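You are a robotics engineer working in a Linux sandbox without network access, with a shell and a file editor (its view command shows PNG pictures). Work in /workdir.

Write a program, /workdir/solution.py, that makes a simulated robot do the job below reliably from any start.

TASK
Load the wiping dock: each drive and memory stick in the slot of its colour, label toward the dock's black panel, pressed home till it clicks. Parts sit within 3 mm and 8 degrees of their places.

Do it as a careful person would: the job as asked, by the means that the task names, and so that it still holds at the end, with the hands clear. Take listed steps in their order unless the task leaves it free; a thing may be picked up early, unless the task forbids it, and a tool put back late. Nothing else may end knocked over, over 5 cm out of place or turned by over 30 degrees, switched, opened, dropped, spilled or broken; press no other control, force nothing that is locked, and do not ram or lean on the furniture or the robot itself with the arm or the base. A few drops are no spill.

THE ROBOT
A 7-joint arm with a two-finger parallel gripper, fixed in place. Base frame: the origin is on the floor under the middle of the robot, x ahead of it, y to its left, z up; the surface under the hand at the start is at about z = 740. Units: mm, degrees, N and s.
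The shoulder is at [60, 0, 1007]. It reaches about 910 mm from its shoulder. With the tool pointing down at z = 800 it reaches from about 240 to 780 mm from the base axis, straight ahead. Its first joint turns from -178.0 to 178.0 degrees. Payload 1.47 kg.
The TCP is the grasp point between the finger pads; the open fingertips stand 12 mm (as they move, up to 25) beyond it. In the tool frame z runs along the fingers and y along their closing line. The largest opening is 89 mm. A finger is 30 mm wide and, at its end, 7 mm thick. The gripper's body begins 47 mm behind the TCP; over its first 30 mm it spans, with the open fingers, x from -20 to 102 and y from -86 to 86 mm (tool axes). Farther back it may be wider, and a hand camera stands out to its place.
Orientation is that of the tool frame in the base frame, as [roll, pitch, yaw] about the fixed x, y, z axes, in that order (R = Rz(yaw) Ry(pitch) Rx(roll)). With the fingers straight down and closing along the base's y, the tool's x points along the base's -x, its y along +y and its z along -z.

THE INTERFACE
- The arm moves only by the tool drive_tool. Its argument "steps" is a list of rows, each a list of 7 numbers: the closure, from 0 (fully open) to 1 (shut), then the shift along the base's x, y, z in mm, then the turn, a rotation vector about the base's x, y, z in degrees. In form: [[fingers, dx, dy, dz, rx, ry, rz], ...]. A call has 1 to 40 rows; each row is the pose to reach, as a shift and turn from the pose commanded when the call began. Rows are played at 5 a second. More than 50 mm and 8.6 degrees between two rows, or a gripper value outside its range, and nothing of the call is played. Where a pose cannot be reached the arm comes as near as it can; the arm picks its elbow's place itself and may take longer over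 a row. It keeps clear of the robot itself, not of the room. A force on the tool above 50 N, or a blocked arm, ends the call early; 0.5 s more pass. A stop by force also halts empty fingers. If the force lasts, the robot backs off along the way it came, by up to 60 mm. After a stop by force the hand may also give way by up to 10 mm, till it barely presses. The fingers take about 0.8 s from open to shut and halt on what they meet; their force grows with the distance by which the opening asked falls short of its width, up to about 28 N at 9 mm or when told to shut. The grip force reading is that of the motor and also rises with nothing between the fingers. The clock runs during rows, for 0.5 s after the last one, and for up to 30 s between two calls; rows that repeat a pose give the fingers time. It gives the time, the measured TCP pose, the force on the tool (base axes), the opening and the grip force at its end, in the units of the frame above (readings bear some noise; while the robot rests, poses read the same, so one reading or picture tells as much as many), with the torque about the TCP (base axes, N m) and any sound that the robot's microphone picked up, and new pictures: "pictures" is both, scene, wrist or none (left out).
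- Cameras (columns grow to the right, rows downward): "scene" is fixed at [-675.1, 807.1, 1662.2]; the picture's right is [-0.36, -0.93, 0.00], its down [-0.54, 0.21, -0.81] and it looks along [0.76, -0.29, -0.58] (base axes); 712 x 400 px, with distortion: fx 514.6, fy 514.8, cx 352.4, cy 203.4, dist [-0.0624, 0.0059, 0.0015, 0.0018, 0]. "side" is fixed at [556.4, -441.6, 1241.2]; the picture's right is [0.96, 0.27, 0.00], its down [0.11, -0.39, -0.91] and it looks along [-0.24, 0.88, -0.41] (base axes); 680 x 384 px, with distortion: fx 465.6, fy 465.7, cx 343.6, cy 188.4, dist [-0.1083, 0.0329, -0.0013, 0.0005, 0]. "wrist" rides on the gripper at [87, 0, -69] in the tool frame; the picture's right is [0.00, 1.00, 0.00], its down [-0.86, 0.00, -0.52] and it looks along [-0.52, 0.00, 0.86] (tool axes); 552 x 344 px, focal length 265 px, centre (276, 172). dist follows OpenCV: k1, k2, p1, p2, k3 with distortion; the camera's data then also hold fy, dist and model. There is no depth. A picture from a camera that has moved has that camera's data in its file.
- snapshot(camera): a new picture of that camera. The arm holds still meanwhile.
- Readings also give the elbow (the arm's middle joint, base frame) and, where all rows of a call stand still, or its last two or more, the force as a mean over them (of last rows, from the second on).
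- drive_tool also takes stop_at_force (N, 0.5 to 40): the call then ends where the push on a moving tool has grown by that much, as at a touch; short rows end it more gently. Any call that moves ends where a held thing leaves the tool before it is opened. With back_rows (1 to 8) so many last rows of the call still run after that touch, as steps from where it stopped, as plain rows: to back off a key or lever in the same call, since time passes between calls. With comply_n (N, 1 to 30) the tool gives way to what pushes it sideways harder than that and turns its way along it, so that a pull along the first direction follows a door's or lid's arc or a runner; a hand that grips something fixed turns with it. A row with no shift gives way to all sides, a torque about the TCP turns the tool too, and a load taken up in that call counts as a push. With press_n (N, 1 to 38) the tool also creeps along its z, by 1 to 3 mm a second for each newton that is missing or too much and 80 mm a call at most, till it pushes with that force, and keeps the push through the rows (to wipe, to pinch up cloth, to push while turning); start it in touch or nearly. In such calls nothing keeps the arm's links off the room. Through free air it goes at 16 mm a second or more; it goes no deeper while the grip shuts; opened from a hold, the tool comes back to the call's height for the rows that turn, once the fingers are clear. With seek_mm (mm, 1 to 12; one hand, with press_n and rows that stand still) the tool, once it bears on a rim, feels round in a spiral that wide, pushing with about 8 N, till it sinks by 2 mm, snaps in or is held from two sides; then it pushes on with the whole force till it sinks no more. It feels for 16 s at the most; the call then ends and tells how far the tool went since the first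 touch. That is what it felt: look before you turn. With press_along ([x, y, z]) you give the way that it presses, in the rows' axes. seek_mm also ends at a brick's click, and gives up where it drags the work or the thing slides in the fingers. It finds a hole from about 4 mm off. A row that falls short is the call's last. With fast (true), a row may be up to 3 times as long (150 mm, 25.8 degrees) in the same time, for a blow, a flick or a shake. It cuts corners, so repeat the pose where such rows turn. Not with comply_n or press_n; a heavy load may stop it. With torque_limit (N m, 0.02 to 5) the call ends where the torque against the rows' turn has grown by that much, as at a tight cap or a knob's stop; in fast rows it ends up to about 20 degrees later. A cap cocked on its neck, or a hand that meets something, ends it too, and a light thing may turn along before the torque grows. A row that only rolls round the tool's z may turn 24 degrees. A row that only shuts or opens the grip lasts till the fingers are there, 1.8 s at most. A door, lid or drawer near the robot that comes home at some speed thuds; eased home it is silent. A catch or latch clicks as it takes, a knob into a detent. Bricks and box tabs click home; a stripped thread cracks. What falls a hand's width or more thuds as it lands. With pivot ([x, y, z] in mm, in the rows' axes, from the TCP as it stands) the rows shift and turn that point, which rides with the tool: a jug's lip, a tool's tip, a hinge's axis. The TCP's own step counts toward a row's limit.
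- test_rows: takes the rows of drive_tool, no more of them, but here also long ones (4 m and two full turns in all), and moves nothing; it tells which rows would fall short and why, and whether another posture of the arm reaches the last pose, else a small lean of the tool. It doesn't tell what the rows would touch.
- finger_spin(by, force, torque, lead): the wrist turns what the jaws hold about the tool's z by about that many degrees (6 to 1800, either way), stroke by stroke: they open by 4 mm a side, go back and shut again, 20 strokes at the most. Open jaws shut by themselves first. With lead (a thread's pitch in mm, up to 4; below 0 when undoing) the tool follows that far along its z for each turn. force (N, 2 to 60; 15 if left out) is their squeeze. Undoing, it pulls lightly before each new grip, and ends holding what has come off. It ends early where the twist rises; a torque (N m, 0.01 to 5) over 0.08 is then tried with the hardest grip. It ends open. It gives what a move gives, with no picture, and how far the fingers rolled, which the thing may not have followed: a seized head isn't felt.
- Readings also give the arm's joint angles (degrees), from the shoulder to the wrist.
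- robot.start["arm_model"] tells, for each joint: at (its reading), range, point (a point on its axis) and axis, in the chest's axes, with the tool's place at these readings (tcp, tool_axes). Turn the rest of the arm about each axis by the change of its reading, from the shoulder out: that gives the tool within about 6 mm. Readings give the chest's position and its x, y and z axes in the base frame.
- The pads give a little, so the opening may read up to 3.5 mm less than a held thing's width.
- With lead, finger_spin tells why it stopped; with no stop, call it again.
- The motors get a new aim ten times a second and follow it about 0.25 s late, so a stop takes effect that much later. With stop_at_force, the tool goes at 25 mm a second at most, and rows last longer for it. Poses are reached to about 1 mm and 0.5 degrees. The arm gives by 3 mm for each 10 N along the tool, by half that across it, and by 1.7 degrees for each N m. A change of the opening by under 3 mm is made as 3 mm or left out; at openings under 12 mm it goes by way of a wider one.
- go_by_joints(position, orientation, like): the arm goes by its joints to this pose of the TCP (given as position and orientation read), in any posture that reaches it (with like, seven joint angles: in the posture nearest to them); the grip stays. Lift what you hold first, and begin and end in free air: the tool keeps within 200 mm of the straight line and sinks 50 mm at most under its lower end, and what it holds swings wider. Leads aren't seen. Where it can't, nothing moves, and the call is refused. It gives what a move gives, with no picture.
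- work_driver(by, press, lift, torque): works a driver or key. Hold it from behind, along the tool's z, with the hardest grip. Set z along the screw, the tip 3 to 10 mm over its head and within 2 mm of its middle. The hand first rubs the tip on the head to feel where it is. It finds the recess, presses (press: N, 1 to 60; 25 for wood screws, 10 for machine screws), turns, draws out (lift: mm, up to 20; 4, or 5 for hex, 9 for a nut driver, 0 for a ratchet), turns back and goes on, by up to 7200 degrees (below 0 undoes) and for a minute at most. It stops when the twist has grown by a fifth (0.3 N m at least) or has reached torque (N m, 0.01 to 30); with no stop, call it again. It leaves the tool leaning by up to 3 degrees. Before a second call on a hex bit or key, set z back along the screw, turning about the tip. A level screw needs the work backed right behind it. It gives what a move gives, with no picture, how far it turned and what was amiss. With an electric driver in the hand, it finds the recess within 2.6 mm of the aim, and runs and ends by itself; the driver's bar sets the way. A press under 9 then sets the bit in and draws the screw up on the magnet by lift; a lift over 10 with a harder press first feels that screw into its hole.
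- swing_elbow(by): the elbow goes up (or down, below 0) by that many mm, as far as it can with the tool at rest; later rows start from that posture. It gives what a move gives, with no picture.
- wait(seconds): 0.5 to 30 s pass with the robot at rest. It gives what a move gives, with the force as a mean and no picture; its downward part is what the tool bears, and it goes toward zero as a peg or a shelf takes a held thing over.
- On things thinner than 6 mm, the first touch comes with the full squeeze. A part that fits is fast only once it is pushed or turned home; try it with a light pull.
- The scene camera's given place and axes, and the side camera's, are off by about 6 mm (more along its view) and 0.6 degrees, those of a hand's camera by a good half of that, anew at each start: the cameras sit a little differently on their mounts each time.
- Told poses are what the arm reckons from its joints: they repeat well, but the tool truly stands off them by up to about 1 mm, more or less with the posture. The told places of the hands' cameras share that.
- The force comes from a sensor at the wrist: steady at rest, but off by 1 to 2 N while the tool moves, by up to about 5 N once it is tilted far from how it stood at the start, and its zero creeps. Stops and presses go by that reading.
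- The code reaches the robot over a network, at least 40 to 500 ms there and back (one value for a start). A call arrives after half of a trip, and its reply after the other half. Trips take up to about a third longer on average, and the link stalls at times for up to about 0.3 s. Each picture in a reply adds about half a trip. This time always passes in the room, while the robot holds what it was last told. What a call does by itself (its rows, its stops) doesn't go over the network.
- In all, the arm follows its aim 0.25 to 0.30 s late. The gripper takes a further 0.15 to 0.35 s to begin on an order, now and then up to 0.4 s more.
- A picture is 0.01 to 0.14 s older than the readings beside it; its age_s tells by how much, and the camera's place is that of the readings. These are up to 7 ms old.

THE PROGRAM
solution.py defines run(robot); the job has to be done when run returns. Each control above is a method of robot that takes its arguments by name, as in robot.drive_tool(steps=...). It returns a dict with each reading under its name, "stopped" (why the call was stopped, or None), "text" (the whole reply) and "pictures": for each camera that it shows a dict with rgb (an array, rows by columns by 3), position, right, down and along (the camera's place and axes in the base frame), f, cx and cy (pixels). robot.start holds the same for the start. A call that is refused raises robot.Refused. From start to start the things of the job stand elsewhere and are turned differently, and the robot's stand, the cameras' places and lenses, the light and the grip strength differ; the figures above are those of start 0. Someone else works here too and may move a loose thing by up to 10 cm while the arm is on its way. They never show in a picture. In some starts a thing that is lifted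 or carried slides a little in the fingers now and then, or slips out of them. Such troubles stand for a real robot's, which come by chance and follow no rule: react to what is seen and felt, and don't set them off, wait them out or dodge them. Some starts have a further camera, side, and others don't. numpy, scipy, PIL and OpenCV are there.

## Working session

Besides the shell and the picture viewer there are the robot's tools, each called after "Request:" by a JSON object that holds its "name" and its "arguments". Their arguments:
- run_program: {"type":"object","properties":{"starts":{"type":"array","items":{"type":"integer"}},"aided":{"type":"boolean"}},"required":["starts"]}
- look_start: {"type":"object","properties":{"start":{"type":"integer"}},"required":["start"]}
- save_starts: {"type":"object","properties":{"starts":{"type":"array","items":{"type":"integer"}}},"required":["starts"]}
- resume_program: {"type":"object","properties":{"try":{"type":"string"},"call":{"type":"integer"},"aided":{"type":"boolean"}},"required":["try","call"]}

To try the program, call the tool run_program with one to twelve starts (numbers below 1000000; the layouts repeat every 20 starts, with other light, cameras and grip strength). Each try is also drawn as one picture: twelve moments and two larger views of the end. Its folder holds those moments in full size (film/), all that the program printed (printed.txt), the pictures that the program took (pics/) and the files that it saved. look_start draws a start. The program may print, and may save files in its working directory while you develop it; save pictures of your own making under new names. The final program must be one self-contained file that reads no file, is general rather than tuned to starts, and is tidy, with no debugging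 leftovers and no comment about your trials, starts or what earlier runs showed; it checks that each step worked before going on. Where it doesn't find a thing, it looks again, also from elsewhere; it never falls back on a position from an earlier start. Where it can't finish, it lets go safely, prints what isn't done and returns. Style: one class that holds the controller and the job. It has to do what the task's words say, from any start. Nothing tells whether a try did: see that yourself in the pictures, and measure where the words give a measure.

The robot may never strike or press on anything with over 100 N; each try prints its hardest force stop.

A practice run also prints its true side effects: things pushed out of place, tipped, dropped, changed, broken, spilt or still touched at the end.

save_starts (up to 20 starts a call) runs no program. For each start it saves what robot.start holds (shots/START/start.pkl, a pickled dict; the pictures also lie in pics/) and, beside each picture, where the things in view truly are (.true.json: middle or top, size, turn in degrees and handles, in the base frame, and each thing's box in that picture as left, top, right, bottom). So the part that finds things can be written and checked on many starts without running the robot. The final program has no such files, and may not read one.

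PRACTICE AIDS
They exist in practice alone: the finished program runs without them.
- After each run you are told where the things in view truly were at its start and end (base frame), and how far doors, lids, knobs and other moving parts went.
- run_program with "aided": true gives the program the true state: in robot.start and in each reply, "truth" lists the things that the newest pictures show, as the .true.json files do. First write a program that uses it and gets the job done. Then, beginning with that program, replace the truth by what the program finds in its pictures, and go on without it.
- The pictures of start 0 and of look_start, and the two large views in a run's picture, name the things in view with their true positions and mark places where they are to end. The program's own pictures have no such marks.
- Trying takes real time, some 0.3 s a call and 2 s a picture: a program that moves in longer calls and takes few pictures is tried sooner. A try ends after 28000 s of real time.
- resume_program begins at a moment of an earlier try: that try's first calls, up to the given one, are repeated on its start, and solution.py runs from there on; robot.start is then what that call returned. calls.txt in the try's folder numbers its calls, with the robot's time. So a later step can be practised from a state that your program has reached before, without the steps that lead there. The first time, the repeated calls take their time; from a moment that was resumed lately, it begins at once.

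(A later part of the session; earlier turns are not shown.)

```bash
cd /workdir && ls && cat mk.sh && wc -l src/*.py && cat src/core.py
```

```text
__pycache__
cal.pkl
cal2.pkl
col.py
col2.py
dock2.py
dropview.py
fall.py
g.py
geo1.py
held.py
held2.py
held3.py
lab.py
lay.py
lg.sh
mk.sh
mont.py
ov.py
pics
plan.py
reach.py
reach2.py
reach3.py
runs
sh.py
shots
slips.py
solution.py
src
src_v2
start0
tour.py
tr.sh
vt.py
vt2.py
vt3.py
vt4.py
#!/bin/sh
cd /workdir
if [ "$1" = final ]; then cat src/vision.py src/core.py > solution.py; else cat src/vision.py src/core.py src/dev.py $1 > solution.py; fi
python -m py_compile solution.py
  799 src/core.py
   52 src/dev.py
   26 src/drops.py
   70 src/exp1.py
   36 src/exp2.py
  737 src/vision.py
 1720 total


# ---------------------------------------------------------------- the arm

LONGEST_STRETCH = 634.0
STIFFNESS = 1.6
TRAVEL_HEIGHT = 345.0
SURVEYS = ((520, (90, 50, 10)), (570, (-10, 30, 70, 110)), (430, (100, 60, 20, -20)))
# Shifts along and across a slot that are tried in turn till a part's foot goes in.
FEELING = ((0, 0), (0, 0), (2.5, 0), (-2.5, 0), (0, 2), (0, -2), (5, 0), (-5, 0))


class Trouble(Exception):
    """A step did not work."""


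def hand(place, heading, tilt, lean=0.0):
    """A pose of the hand: pointing down, camera toward heading, fingertips tilted that way and leaning sideways."""
    return np.array([*place[:3], heading, tilt, lean], float)


def tool_axes(heading, tilt, lean=0.0):
    return turn("z", heading) @ turn("x", lean) @ DOWNWARD @ turn("y", tilt)


def tool_angles(axes):
    return np.degrees([np.arctan2(axes[0, 1], -axes[1, 1]), np.arctan2(axes[2, 0], -axes[2, 2]), np.arcsin(-axes[2, 1])])


def rotation_between(start, end):
    return Rotation.from_matrix(end @ start.T).as_rotvec(degrees=True)


def shifted(pose, shift):
    return np.concatenate([pose[:3] + shift, pose[3:]])


def at_height(pose, height):
    return shifted(pose, (height - pose[2]) * UP)


def hand_pose(top, heading, grip):
    """The hand's pose that has a part upright, with its top there, in this grip."""
    return hand(top[:3] + turn("z", heading) @ grip[:3], heading, grip[3])


def grip_at(kind, tilt):
    """The usual grip: across a part's thickness, from its top, as deep as the palm allows."""
    room_under_palm = 32 * np.cos(np.radians(tilt)) - 20 * np.sin(np.radians(tilt))
    return np.array([0, 0, -min(kind.sink, room_under_palm), tilt])


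def way_out(pose):
    """The most upward direction in which the open fingers slide off what is between them."""
    return tool_axes(pose[3], 0, pose[5]) @ -UP


def stands_at(part, kind, pose, rise):
    """Whether a part stands at a pose, or up to rise above it."""
    offset = part.middle + kind.band / 2 * UP - pose[:3]
    return (abs(part.axes[2, 2]) > 0.98 and abs(part.axes[:, 0] @ level(pose[3])) > 0.95
            and np.linalg.norm(offset[:2]) < 6 and -4 < offset[2] < rise)


def fingertip(opening):
    """How far the fingertips stand beyond the TCP."""
    return 25.7 - 13 * ((opening - 16) / 73) ** 2


def hand_spheres(opening):
    """Centres (tool frame) and radii of spheres that make up the hand."""
    tip = fingertip(opening)
    spheres = [(0, y, -69, 26) for y in (-36, -12, 12, 36)] + [(0, y, -120, 43) for y in (-18, 18)]
    spheres += [(0, 0, z, 50) for z in (-170, -210, -250)] + [(90, 0, -80, 26), (58, 0, -110, 15), (-46, 0, -104, 29)]
    finger = [(tip - 1, 1, 1), (tip - 1, 8, 1), (tip - 10, 6, 6), (tip - 20, 8, 8), (tip - 33, 11, 11),
              (tip - 48, 20, 14), (tip - 65, 29, 15), (-70, 29, 15)]
    spheres += [(x * (15.5 - radius), side * (opening / 2 + out), z, radius)
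                for z, out, radius in finger for side in (-1, 1) for x in (-1, -0.5, 0, 0.5, 1)]
    return np.array(spheres)[:, :3], np.array(spheres)[:, 3]


def carried_along(pose, start, end):
    """Where the hand is once the part that it holds has gone from one pose to another."""
    change = end.axes @ start.axes.T
    return hand(end.origin + change @ (pose[:3] - start.origin), *tool_angles(change @ tool_axes(*pose[3:])))


class DockLoader:
    """Drives the arm and loads the dock."""

    def __init__(self, robot):
        self.robot = robot
        self.shoulder = np.array(robot.start["chest position"]) + [60, 0, 0]
        self.table = TABLE
        self.mount, self.white = np.zeros(6), None
        self.dock, self.dock_moved = None, False
        self.overview = []
        self.held, self.stands, self.fallen = None, {}, {}
        self.inserted, self.clicked = [], []
        self.closure = 0.0
        self.rest, self.heard_click = np.zeros(3), False
        self.pose = hand(np.zeros(3), self.bearing(robot.start["position"]) - robot.start["joint angles"][6], 0)
        self.note(robot.start)

    # ------------------------------------------------------------ controller

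    def note(self, reply):
        self.axes = Rotation.from_euler("xyz", reply["orientation"], degrees=True).as_matrix()
        heading, tilt, lean = tool_angles(self.axes)
        self.pose = hand(reply["position"], self.pose[3] + wrap(heading - self.pose[3]), tilt, lean)
        self.force, self.joints, self.opening = np.array(reply["wrist_force"]), reply["joint angles"], reply["opening"]
        self.heard_click |= any(line.startswith("heard") and ("snap" in line or "click" in line)
                                for line in reply["text"].splitlines())

    def drive(self, rows, **options):
        """Play rows of shift and turn; tell whether they ran to their end."""
        try:
            reply = self.robot.drive_tool(steps=[[self.closure, *map(float, row)] for row in rows], **options)
        except self.robot.Refused as refusal:
            raise Trouble(f"a move was refused: {refusal}") from None
        self.note(reply)
        if self.held and self.opening < self.held.span - 5:
            self.fallen[self.held.colour], self.held = self.pose[:3], None
            raise Trouble("it slipped out of the fingers")
        return not reply["stopped"]

    def bearing(self, place):
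        return np.degrees(np.arctan2(place[1] - self.shoulder[1], place[0] - self.shoulder[0]))

    def move(self, *poses, careful=False, leeway=12):
        """Go through these poses, easing in and out; a careful move stops at a light touch."""
        corners = np.array([self.pose, *poses], float)
        for pose in corners[1:]:
            pose[3] = self.bearing(pose) + wrap(pose[3] - self.bearing(pose))
        steps = np.diff(corners, axis=0)
        lengths = np.maximum(np.linalg.norm(steps[:, :3], axis=1) / (6 if careful else 45),
                             np.linalg.norm(steps[:, 3:], axis=1) / (3 if careful else 7)) + 1e-6
        marks = np.concatenate([[0], np.cumsum(lengths)])
        shares = np.linspace(0, 1, int(np.ceil(marks[-1] * (1 if careful else 1.5))) + 1)[1:]
        if not careful:
            shares = shares ** 2 * (3 - 2 * shares)
        path = np.array([np.interp([*shares * marks[-1], marks[-1]], marks, column) for column in corners.T]).T
        place, axes = self.pose[:3], self.axes
        for first in range(0, len(path), 20):
            piece = path[first:first + 20]
            rows = [[*(pose[:3] - place), *rotation_between(axes, tool_axes(*pose[3:]))] for pose in piece]
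            if not self.drive(rows, **({"stop_at_force": 10} if careful else {})):
                raise Trouble("the hand was stopped on its way")
            place, axes = piece[-1, :3], tool_axes(*piece[-1, 3:])
            self.pose[3] = piece[-1, 3] + wrap(self.pose[3] - piece[-1, 3])
        if max(np.linalg.norm(self.pose[:3] - place), 2 * np.linalg.norm(rotation_between(self.axes, axes))) > leeway:
            raise Trouble("the arm fell short of a pose")

    def lookout(self, radius, bearing, tilt):
        """A pose high over the table."""
        return at_height(hand(self.shoulder + radius * level(bearing), bearing, tilt), self.table + 393)

    def straighten(self):
        """Undo any sideways drift of the elbow, so that the joints keep their room."""
        if abs(self.joints[2]) < 25:
            return
        bearing = self.bearing(self.pose)
        self.move(self.lookout(500, bearing, 20), leeway=100)
        orientation = Rotation.from_matrix(self.axes).as_euler("xyz", degrees=True)
        like = [bearing, self.joints[1], 0, self.joints[3], 0, self.joints[5], 0]
        with suppress(self.robot.Refused):
            self.note(self.robot.go_by_joints(position=self.pose[:3].tolist(), orientation=orientation.tolist(), like=like))

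    def stretch(self, pose):
        """How far the arm has to stretch out for a pose."""
        along = tool_axes(*pose[3:])[:, 2]
        wrist = pose[:3] - 247 * along - self.shoulder
        return np.hypot(wrist @ along, np.linalg.norm(np.cross(wrist, along)) - 76)

    def inward(self, pose, line):
        """The way along a level line that leads from a pose toward the robot."""
        return -level(line) * np.sign(level(line) @ level(self.bearing(pose)))

    def within_reach(self, pose, line=None):
        """The pose, drawn in along a level line (else straight toward the robot) as far as needed."""
        inward = self.inward(pose, self.bearing(pose) if line is None else line)
        options = [shifted(pose, inward * distance) for distance in range(0, 400, 2)]
        return next((option for option in options if self.stretch(option) <= LONGEST_STRETCH), pose)

    def way_up(self, pose, line=None, top=None):
        """Poses from just above this one up to the travel height, or to top."""
        heights = np.linspace(pose[2], max(pose[2], top or self.table + TRAVEL_HEIGHT), 7)[1:]
        return [self.within_reach(at_height(pose, height), line) for height in heights]

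    def can_reach(self, *poses):
        rows = [[self.closure, *(pose - self.pose)[:3].tolist(), *rotation_between(self.axes, tool_axes(*pose[3:])).tolist()]
                for pose in poses]
        return "fall short" not in self.robot.test_rows(steps=rows)["text"]

    def set_opening(self, opening):
        self.closure = float(np.clip(1 - opening / 89, 0, 1))
        self.drive([[0] * 6] * 3)

    def look(self):
        picture = self.robot.snapshot(camera="wrist")["pictures"]["wrist"]
        return make_view(picture, self.opening, self.mount, self.white)

    def look_from(self, pose, line=None, careful=False):
        self.move(self.within_reach(pose, line), careful=careful, leeway=np.inf)
        return self.look()

    def push(self, force, goal, till_click=True):
        """Go down toward goal, giving way sideways, till it clicks or bears this force.

        Returns how far the hand has sunk since it first touched.
        """
        touched = None
        for _ in range(60):
            load = self.force - self.rest
            if touched is None and load[2] > 2:
                touched = self.pose[2]
            if (till_click and self.heard_click) or load[2] >= force or self.pose[2] <= goal[2]:
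                break
            if np.linalg.norm((goal - self.pose)[:2]) > 6:
                break
            free = touched is None and np.linalg.norm(load) < 1
            sideways = 0.4 * (goal - self.pose)[:2] if free else np.clip(0.25 * load[:2], -1.5, 1.5)
            self.drive([[*sideways, -np.clip((force - load[2]) / STIFFNESS, 1, 3), 0, 0, 0]])
        return 0.0 if touched is None else touched - self.pose[2]

    def ease_off(self):
        """Take the load off the hand."""
        for _ in range(4):
            load = self.force - self.rest
            if load[2] < 3 and np.linalg.norm(load[:2]) < 3.5:
                return
            self.drive([[*(0.15 * load[:2]), max(load[2] - 2, 0) / STIFFNESS * 0.8, 0, 0, 0]])

    def listen(self):
        """In free air: take the force's zero, and forget earlier clicks."""
        self.rest, self.heard_click = self.force, False

    # ------------------------------------------------------------ finding things

    def survey(self, round_):
        """Look over the table from high up."""
        radius, bearings = SURVEYS[round_ % len(SURVEYS)]
        self.overview = [self.look_from(self.lookout(radius, bearing, 31)) for bearing in bearings]

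    def find_dock(self):
        """Find the dock; the first time, also calibrate the hand's camera on its rims."""
        self.set_opening(0)
        for round_ in range(2 * len(SURVEYS)):
            self.survey(round_)
            height = self.table + DOCK_SIZE[2]
            (pose, score), view = max(((search_dock(view, height), view) for view in self.overview),
                                      key=lambda item: item[0][1])
            if score < 0.4:
                continue
            if self.dock is None:
                self.white = dock_white([view], pose)
            bearing = self.bearing(pose)
            near = pose[:3] - 30 * level(bearing)
            views = [self.look_from(hand(near + 150 * side * level(bearing + 90) + 265 * UP, bearing, 25))
                     for side in (-1, 1)]
            for view in views:
                self.hide_inserted(view, pose)
            fit = fit_dock(views, pose, self.mount, reaches=(12, 8, 5, 3))
            if self.dock is None:
                if fit.support > 40 and self.calibrate(fit.pose, views):
                    return
            elif fit.support > max(40, 0.5 * fit.in_view):
                self.dock, self.dock_moved = fit.pose, False
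                return
        raise Trouble("the dock was not found")

    def calibrate(self, pose, views):
        bearing = self.bearing(pose)
        above = pose[:3] - 30 * level(bearing) + 190 * UP
        views = views + [self.look_from(hand(above, bearing + swing, 0)) for swing in (110, 35, -35, -110)]
        self.move(*self.way_up(self.pose))
        fit = fit_dock(views, pose, self.mount, calibrate=True, reaches=(8, 5, 3, 2))
        if fit.support < 700:
            return False
        self.dock, self.mount, self.white = fit.pose, fit.mount, dock_white(views, fit.pose)
        self.table = self.dock[2] - DOCK_SIZE[2]
        return True

    def hide_inserted(self, view, dock):
        for colour in self.inserted:
            kind = SLOTS[colour][0]
            corners = box_corners(kind.width / 2 + 1, kind.thick / 2 + 1, kind.depth - kind.height, 1)
            hide(view, placed(corners, seat(colour, dock)))

    def without_dock(self, views):
        views = [make_view(*view.source, self.mount, self.white) for view in views]
        for view in views:
            hide(view, placed(box_corners(*DOCK_SIZE[:2] / 2, -1, 0), self.dock))
            self.hide_inserted(view, self.dock)
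        return views

    def follow_dock(self, view, update=True):
        """Check in a view that the dock has not been moved, and bring its pose up to date."""
        self.hide_inserted(view, self.dock)
        fit = fit_dock([view], self.dock, self.mount)
        if update and fit.in_view >= 30 and fit.support >= 0.6 * fit.in_view:
            self.dock = fit.pose
        elif fit.in_view >= 60 and fit.support < 0.3 * fit.in_view:
            self.dock_moved = True
< truncated lines 355-570 >
...self.dock[2] - kind.depth / 2:
                self.inserted.append(colour)
                self.clicked += [colour] * self.heard_click
                self.let_go()
                return
            self.move(shifted(self.pose, 30 * UP))
        self.dock_moved = True
        raise Trouble("it does not go into its slot")

    def press_home(self, goal):
        self.push(34, goal)
        if self.heard_click:
            self.push(14, shifted(self.pose, -3 * UP), till_click=False)
        self.ease_off()

    def press_from_above(self, colour):
        """Press a part that stands in its slot with the shut fingertips."""
        top = seat(colour, self.dock)
        heading = self.facing_away(top)
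        touch = min((hand(top[:3] - 24 * tool_axes(heading, tilt)[:, 2], heading, tilt) for tilt in range(0, 21, 2)),
                    key=lambda pose: max(self.stretch(shifted(pose, 30 * UP)), LONGEST_STRETCH))
        self.set_opening(0)
        way = self.way_up(shifted(touch, 30 * UP), top[3] + 90)[::-1]
        self.move(way[0])
        self.follow_dock(self.look())
        self.move(*way[1:], shifted(touch, 30 * UP), careful=True)
        self.listen()
        self.press_home(shifted(touch, -8 * UP))
        self.clicked += [colour] * self.heard_click
        self.move(*self.way_up(shifted(self.pose, 20 * UP), top[3] + 90))
        if not self.heard_click:
            raise Trouble("it did not click")

    def let_go(self):
        held, self.held = self.held, None
        self.set_opening(held.span + 10)
        self.move(shifted(self.pose, 60 * UP), careful=True, leeway=40)
        self.move(*self.way_up(self.pose))

    def set_down(self):
        """Lower the held part, whose foot is in its holder, till it stands there, and let go."""
        kind = self.held.kind
        standing = self.table + kind.stand - kind.height
        self.push(8, shifted(self.pose, (standing - 3 - self.foot_height()) * UP), till_click=False)
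        self.ease_off()
        self.let_go()

    def put_back(self):
        """Stand the held part in its holder again."""
        self.carry(lambda: self.holding(self.holder_mouth(), 25), self.dock[3] + 90)
        for shift in FEELING:
            self.measure_grip()
            if self.enter(self.holder_mouth(), shift):
                self.set_down()
                return
        raise Trouble("it does not go back into its holder")

    def put_down(self):
        """Lower the held part straight onto whatever is under it, and let go."""
        self.listen()
        for _ in range(3):
            if not self.drive(np.outer(range(1, 26), [0, 0, -4, 0, 0, 0]), stop_at_force=3):
                break
        self.ease_off()
        self.fallen[self.held.colour] = self.pose[:3]
        self.let_go()

    # ------------------------------------------------------------ a part that has fallen

    def look_for_fallen(self, colour):
        """Axes and origin of a fallen part, from views all round the place where it was lost."""
        kind, place = SLOTS[colour][0], self.fallen[colour]
        rim = box_corners(kind.rim[0] / 2 + 1.5, kind.rim[1] / 2 + 1.5, 0, 0) + [*SLOTS[colour][1], 0]
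        height = self.table + max(230, DOCK_SIZE[2] + kind.height + 70)
        self.set_opening(89)
        for rise, radius in ((0, 100 + kind.height), (90, 350), (0, 100)):
            bearing = self.bearing(place)
            stops = [hand([*place[:2], height + rise] + out * level(bearing) + aside * level(bearing + 90), bearing, tilt)
                     for out, aside, tilt in ((-10, 0, 20), (-50, 110, 31), (-150, 0, 40), (-50, -110, 31))]
            self.move(self.way_up(stops[0])[-1], leeway=np.inf)
            views = [self.look_from(pose, careful=True) for pose in stops]
            self.move(*self.way_up(self.pose), leeway=40)
            for view in views:
                self.follow_dock(view, update=False)
                hide(view, placed(rim, self.dock))
            part = find_fallen(views, colour, place, radius, self.table, self.obstacles(colour))
            if part and self.within_area(part.middle):
                if not rise and np.linalg.norm((part.middle - place)[:2]) < 60:
                    return part
                place = self.fallen[colour] = part.middle
        raise Trouble("it was not found where it fell")

    def hand_room(self, pose, opening, boxes, shifts=np.zeros((1, 3)), part=None):
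        """How far the hand is from the table, these boxes and a loose part, for each shift from a pose."""
        centres, radii = hand_spheres(opening)
        centres = centres @ tool_axes(*pose[3:]).T + pose[:3] + shifts[:, None]
        gaps = [centres[..., 2] - self.table] + [box_distances(centres, box) for box in boxes]
        if part:
            gaps.append(box_distances((centres - part.origin) @ part.axes, (np.zeros(4), part.size)) - 2)
        return (np.min(gaps, axis=0) - radii).min(axis=1)

    def comfortable(self, pose):
        return abs(wrap(pose[3] - self.bearing(pose))) < 160 and abs(pose[5]) < 40 and self.stretch(pose) <= LONGEST_STRETCH

    def grips_from_top(self, colour, part):
        """The usual grips that are free to take on a fallen part, the best first."""
        kind, boxes = SLOTS[colour][0], self.obstacles(colour)
        for tilt in sorted(range(0, 37, 4), key=lambda tilt: abs(tilt - 14)):
            for flip in (0, 180):
                grip = grip_at(kind, tilt)
                pose = carried_along(hand_pose(np.zeros(3), flip, grip), Record(axes=np.eye(3), origin=np.zeros(3)), part)
                stand = self.stands[colour]
                home = hand_pose(stand[:3] + 35 * UP, self.facing_away(stand), grip)
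                way_in = np.outer(range(0, 60, 5), way_out(pose))
                if (self.comfortable(pose) and self.comfortable(shifted(pose, way_in[-1])) and self.comfortable(home)
                        and self.hand_room(pose, kind.thick + 12, boxes, way_in, part).min() > 0):
                    yield Record(pose=pose, span=kind.thick, grip=grip)

    def other_grips(self, colour, part):
        """All other free grips on a fallen part; those that can stand it up come first, then the firmest."""
        boxes, grips = self.obstacles(colour), []
        centre = part.origin - part.axes[:, 2] * part.size[2] / 2
        for closing, span in zip(np.vstack([part.axes.T, -part.axes.T]), np.tile(part.size, 2)):
            heading, lean = np.degrees([np.arctan2(closing[0], -closing[1]), np.arcsin(np.clip(-closing[2], -1, 1))])
            for tilt, offset in product(range(-30, 41, 5), (0, -0.15, 0.15, -0.3, 0.3)):
                pose = hand(centre + offset * part.size[2] * level(heading), heading, tilt, lean)
                if span > 76 or not self.comfortable(shifted(pose, 40 * UP)):
                    continue
                way_in = np.outer(range(120), way_out(pose))
                blocked = np.flatnonzero(self.hand_room(pose, span + 12, boxes, way_in, part) < 0)
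                pose = shifted(pose, (blocked.max(initial=-1) + 1) * way_out(pose))
                pad = np.array([(x, 0, z) for x in range(-14, 15, 2) for z in np.arange(fingertip(span) - 1, -8, -2)])
                pad = pad @ tool_axes(*pose[3:]).T + pose[:3] - centre
                pad = pad[(abs(pad @ part.axes) < part.size / 2).all(axis=1)]
                if len(pad) < 10:
                    continue
                _, upright_tilt, upright_lean = tool_angles(part.axes.T @ tool_axes(*pose[3:]))
                stands_up = abs(upright_lean) < 5 and -25 <= upright_tilt <= 66
                lever = np.linalg.norm(pad.mean(axis=0)) * part.size.prod() / size_of(LAPTOP).prod()
                grips.append(Record(pose=pose, span=span, stands_up=stands_up,
                                    cost=(10 + lever) / np.sqrt(len(pad)) + 0.02 * abs(lean) + 0.005 * abs(tilt)))
        return sorted(grips, key=lambda grip: (not grip.stands_up, grip.cost))

    def placings(self, colour, part, grip):
        """Poses of the hand that stand a part on a free place of the dock or, failing that, lay it there."""
        boxes, options = self.obstacles(colour), []
        outline = box_surface(*part.size[:2] / 2, -part.size[2], 0, 12)[0]
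        rests = [np.eye(3)] if grip.stands_up else [turn(axis, angle) for axis in "xy" for angle in (-90, 90)]
        for rest, along, yaw in product(rests, (-96, -66, -36, 7, 55, 103), range(0, 360, 10)):
            axes = turn("z", self.dock[3] + yaw) @ rest
            centre = placed([along, 0, abs(axes[2]) @ part.size / 2], self.dock)
            goal = Record(axes=axes, origin=centre + axes[:, 2] * part.size[2] / 2, size=part.size)
            pose = carried_along(grip.pose, part, goal)
            swing = abs(wrap(pose[3] - self.bearing(pose)))
            if not self.comfortable(shifted(pose, 60 * UP)) or abs(pose[5]) > 5 or not -35 < pose[4] < (67 if swing < 40 else 42):
                continue
            around = min(box_distances(outline @ axes.T + goal.origin, box).min() for box in boxes[1:])
            room = self.hand_room(shifted(pose, (0 if grip.stands_up else 12) * UP), grip.span + 10, boxes)[0]
            if around > 15 and room > 0:
                options.append((0.2 * swing + 0.1 * abs(along) - min(around, 60), pose, goal))
        for _, pose, goal in sorted(options, key=lambda option: option[0])[:40]:
            if (grip.stands_up or any(other.stands_up for other in self.other_grips(colour, goal))) and self.can_reach(
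                    at_height(pose, self.table + 250), pose):
                yield pose

    def grasp(self, colour, grip, **held):
        """Take a fallen part, with the fingertips just off the surface that it lies on, and lift it clear."""
        above = shifted(grip.pose, 45 * way_out(grip.pose))
        way = self.way_up(above)[::-1]
        self.move(hand(way[0], way[0][3], 10), leeway=40)
        self.set_opening(grip.span + 12)
        self.move(way[0])
        self.move(*way[1:], above, shifted(grip.pose, 5 * way_out(grip.pose)), careful=True)
        self.listen()
        self.push(3, shifted(grip.pose, -2 * UP), till_click=False)
        if self.pose[2] > grip.pose[2] + 4:
            raise Trouble("the fingers do not get round it")
        self.move(shifted(self.pose, (1 + fingertip(grip.span) - fingertip(grip.span + 12)) * UP))
        self.take(colour, grip.span, **held)
        taken_at = self.pose
        self.move(shifted(self.pose, 45 * way_out(self.pose)), careful=True)
        return taken_at

    def retrieve(self, colour):
        """Get a fallen part back into its holder; one that lies is first stood up on the dock."""
        kind, stand = SLOTS[colour][0], self.stands[colour]
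        for _ in range(5):
            self.straighten()
            part = self.look_for_fallen(colour)
            if stands_at(part, kind, stand, 4):
                break
            if stands_at(part, kind, seat(colour, self.dock), kind.depth - 3):
                self.inserted.append(colour)
                break
            for grip in islice(self.grips_from_top(colour, part), 1):
                self.grasp(colour, grip, grip=grip.grip, taken=grip.grip, flip=self.facing_away(stand) - stand[3])
                self.move(*self.way_up(self.pose, top=self.table + 180 + kind.height), careful=True)
                self.move(self.within_reach(hand(self.pose, self.pose[3], grip.grip[3])))
                del self.fallen[colour]
                self.put_back()
                return
            plans = ((grip, pose) for grip in self.other_grips(colour, part)[:12] for pose in self.placings(colour, part, grip))
            grip, goal = next(plans, (None, None))
            if grip is None:
                raise Trouble("it lies where the fingers cannot take it")
            self.grasp(colour, grip, grip=None)
            self.move(*self.way_up(self.pose, top=self.table + 250), careful=True)
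            above = self.within_reach(at_height(goal, self.table + 250))
            self.move(self.within_reach(hand(above, above[3], min(above[4], 20))), above, leeway=30)
            self.move(shifted(goal, 12 * UP), careful=True)
            self.listen()
            self.push(3, shifted(goal, -12 * UP), till_click=False)
            self.ease_off()
            self.fallen[colour] = self.pose[:3]
            self.let_go()
        else:
            raise Trouble("it does not stay upright")
        del self.fallen[colour]

    # ------------------------------------------------------------ the whole job

    def load(self, colour):
        self.straighten()
        if self.dock_moved:
            self.find_dock()
        if colour in self.fallen:
            self.retrieve(colour)
        if colour not in self.inserted:
            self.pick(colour)
            self.lift()
            self.carry(self.beside_slot, self.stands[colour][3])
            self.insert()
        if colour not in self.clicked:
            self.press_from_above(colour)

    def recover(self):
        """After a step that did not work: get the hand empty and up."""
        with suppress(Trouble):
            self.move(shifted(self.pose, 15 * UP), leeway=40)
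            if self.held and self.held.grip is not None:
                self.put_back()
        with suppress(Trouble):
            if self.held:
                self.put_down()
        self.move(*self.way_up(self.pose), leeway=np.inf)

    def order(self):
        """Small parts first, far row first; then the desktop drives, the one nearer to the dock first."""
        inward = self.inward(self.dock, self.dock[3] + 90)
        small = [colour for colour in SLOTS if SLOTS[colour][0] is not DESKTOP]
        small.sort(key=lambda colour: (SLOTS[colour][0].height, round(seat(colour, self.dock)[:3] @ inward)))
        large = [colour for colour in SLOTS if colour not in small]
        large.sort(key=lambda colour: np.linalg.norm((self.stands.get(colour, self.dock) - self.dock)[:2]))
        return small, large

    def work(self):
        self.move(shifted(self.pose, UP * max(0, self.table + 380 - self.pose[2])))
        self.move(hand(self.pose, self.bearing(self.pose), 20))
        self.find_dock()
        self.take_stock(self.without_dock(self.overview))
        for group in self.order():
            for _, colour, _ in product(range(2), group, range(3)):
                if colour not in self.clicked:
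                    try:
                        self.load(colour)
                    except Trouble as trouble:
                        print(f"{colour}: {trouble}")
                        self.recover()

    def run(self):
        try:
            self.work()
        except Trouble as trouble:
            print(f"Stopping: {trouble}")
        missing = [f"{colour} {SLOTS[colour][0].name}" for colour in SLOTS if colour not in self.clicked]
        print("Not done: " + ", ".join(missing) if missing else "All eight parts clicked home.")


def run(robot):
    DockLoader(robot).run()
```

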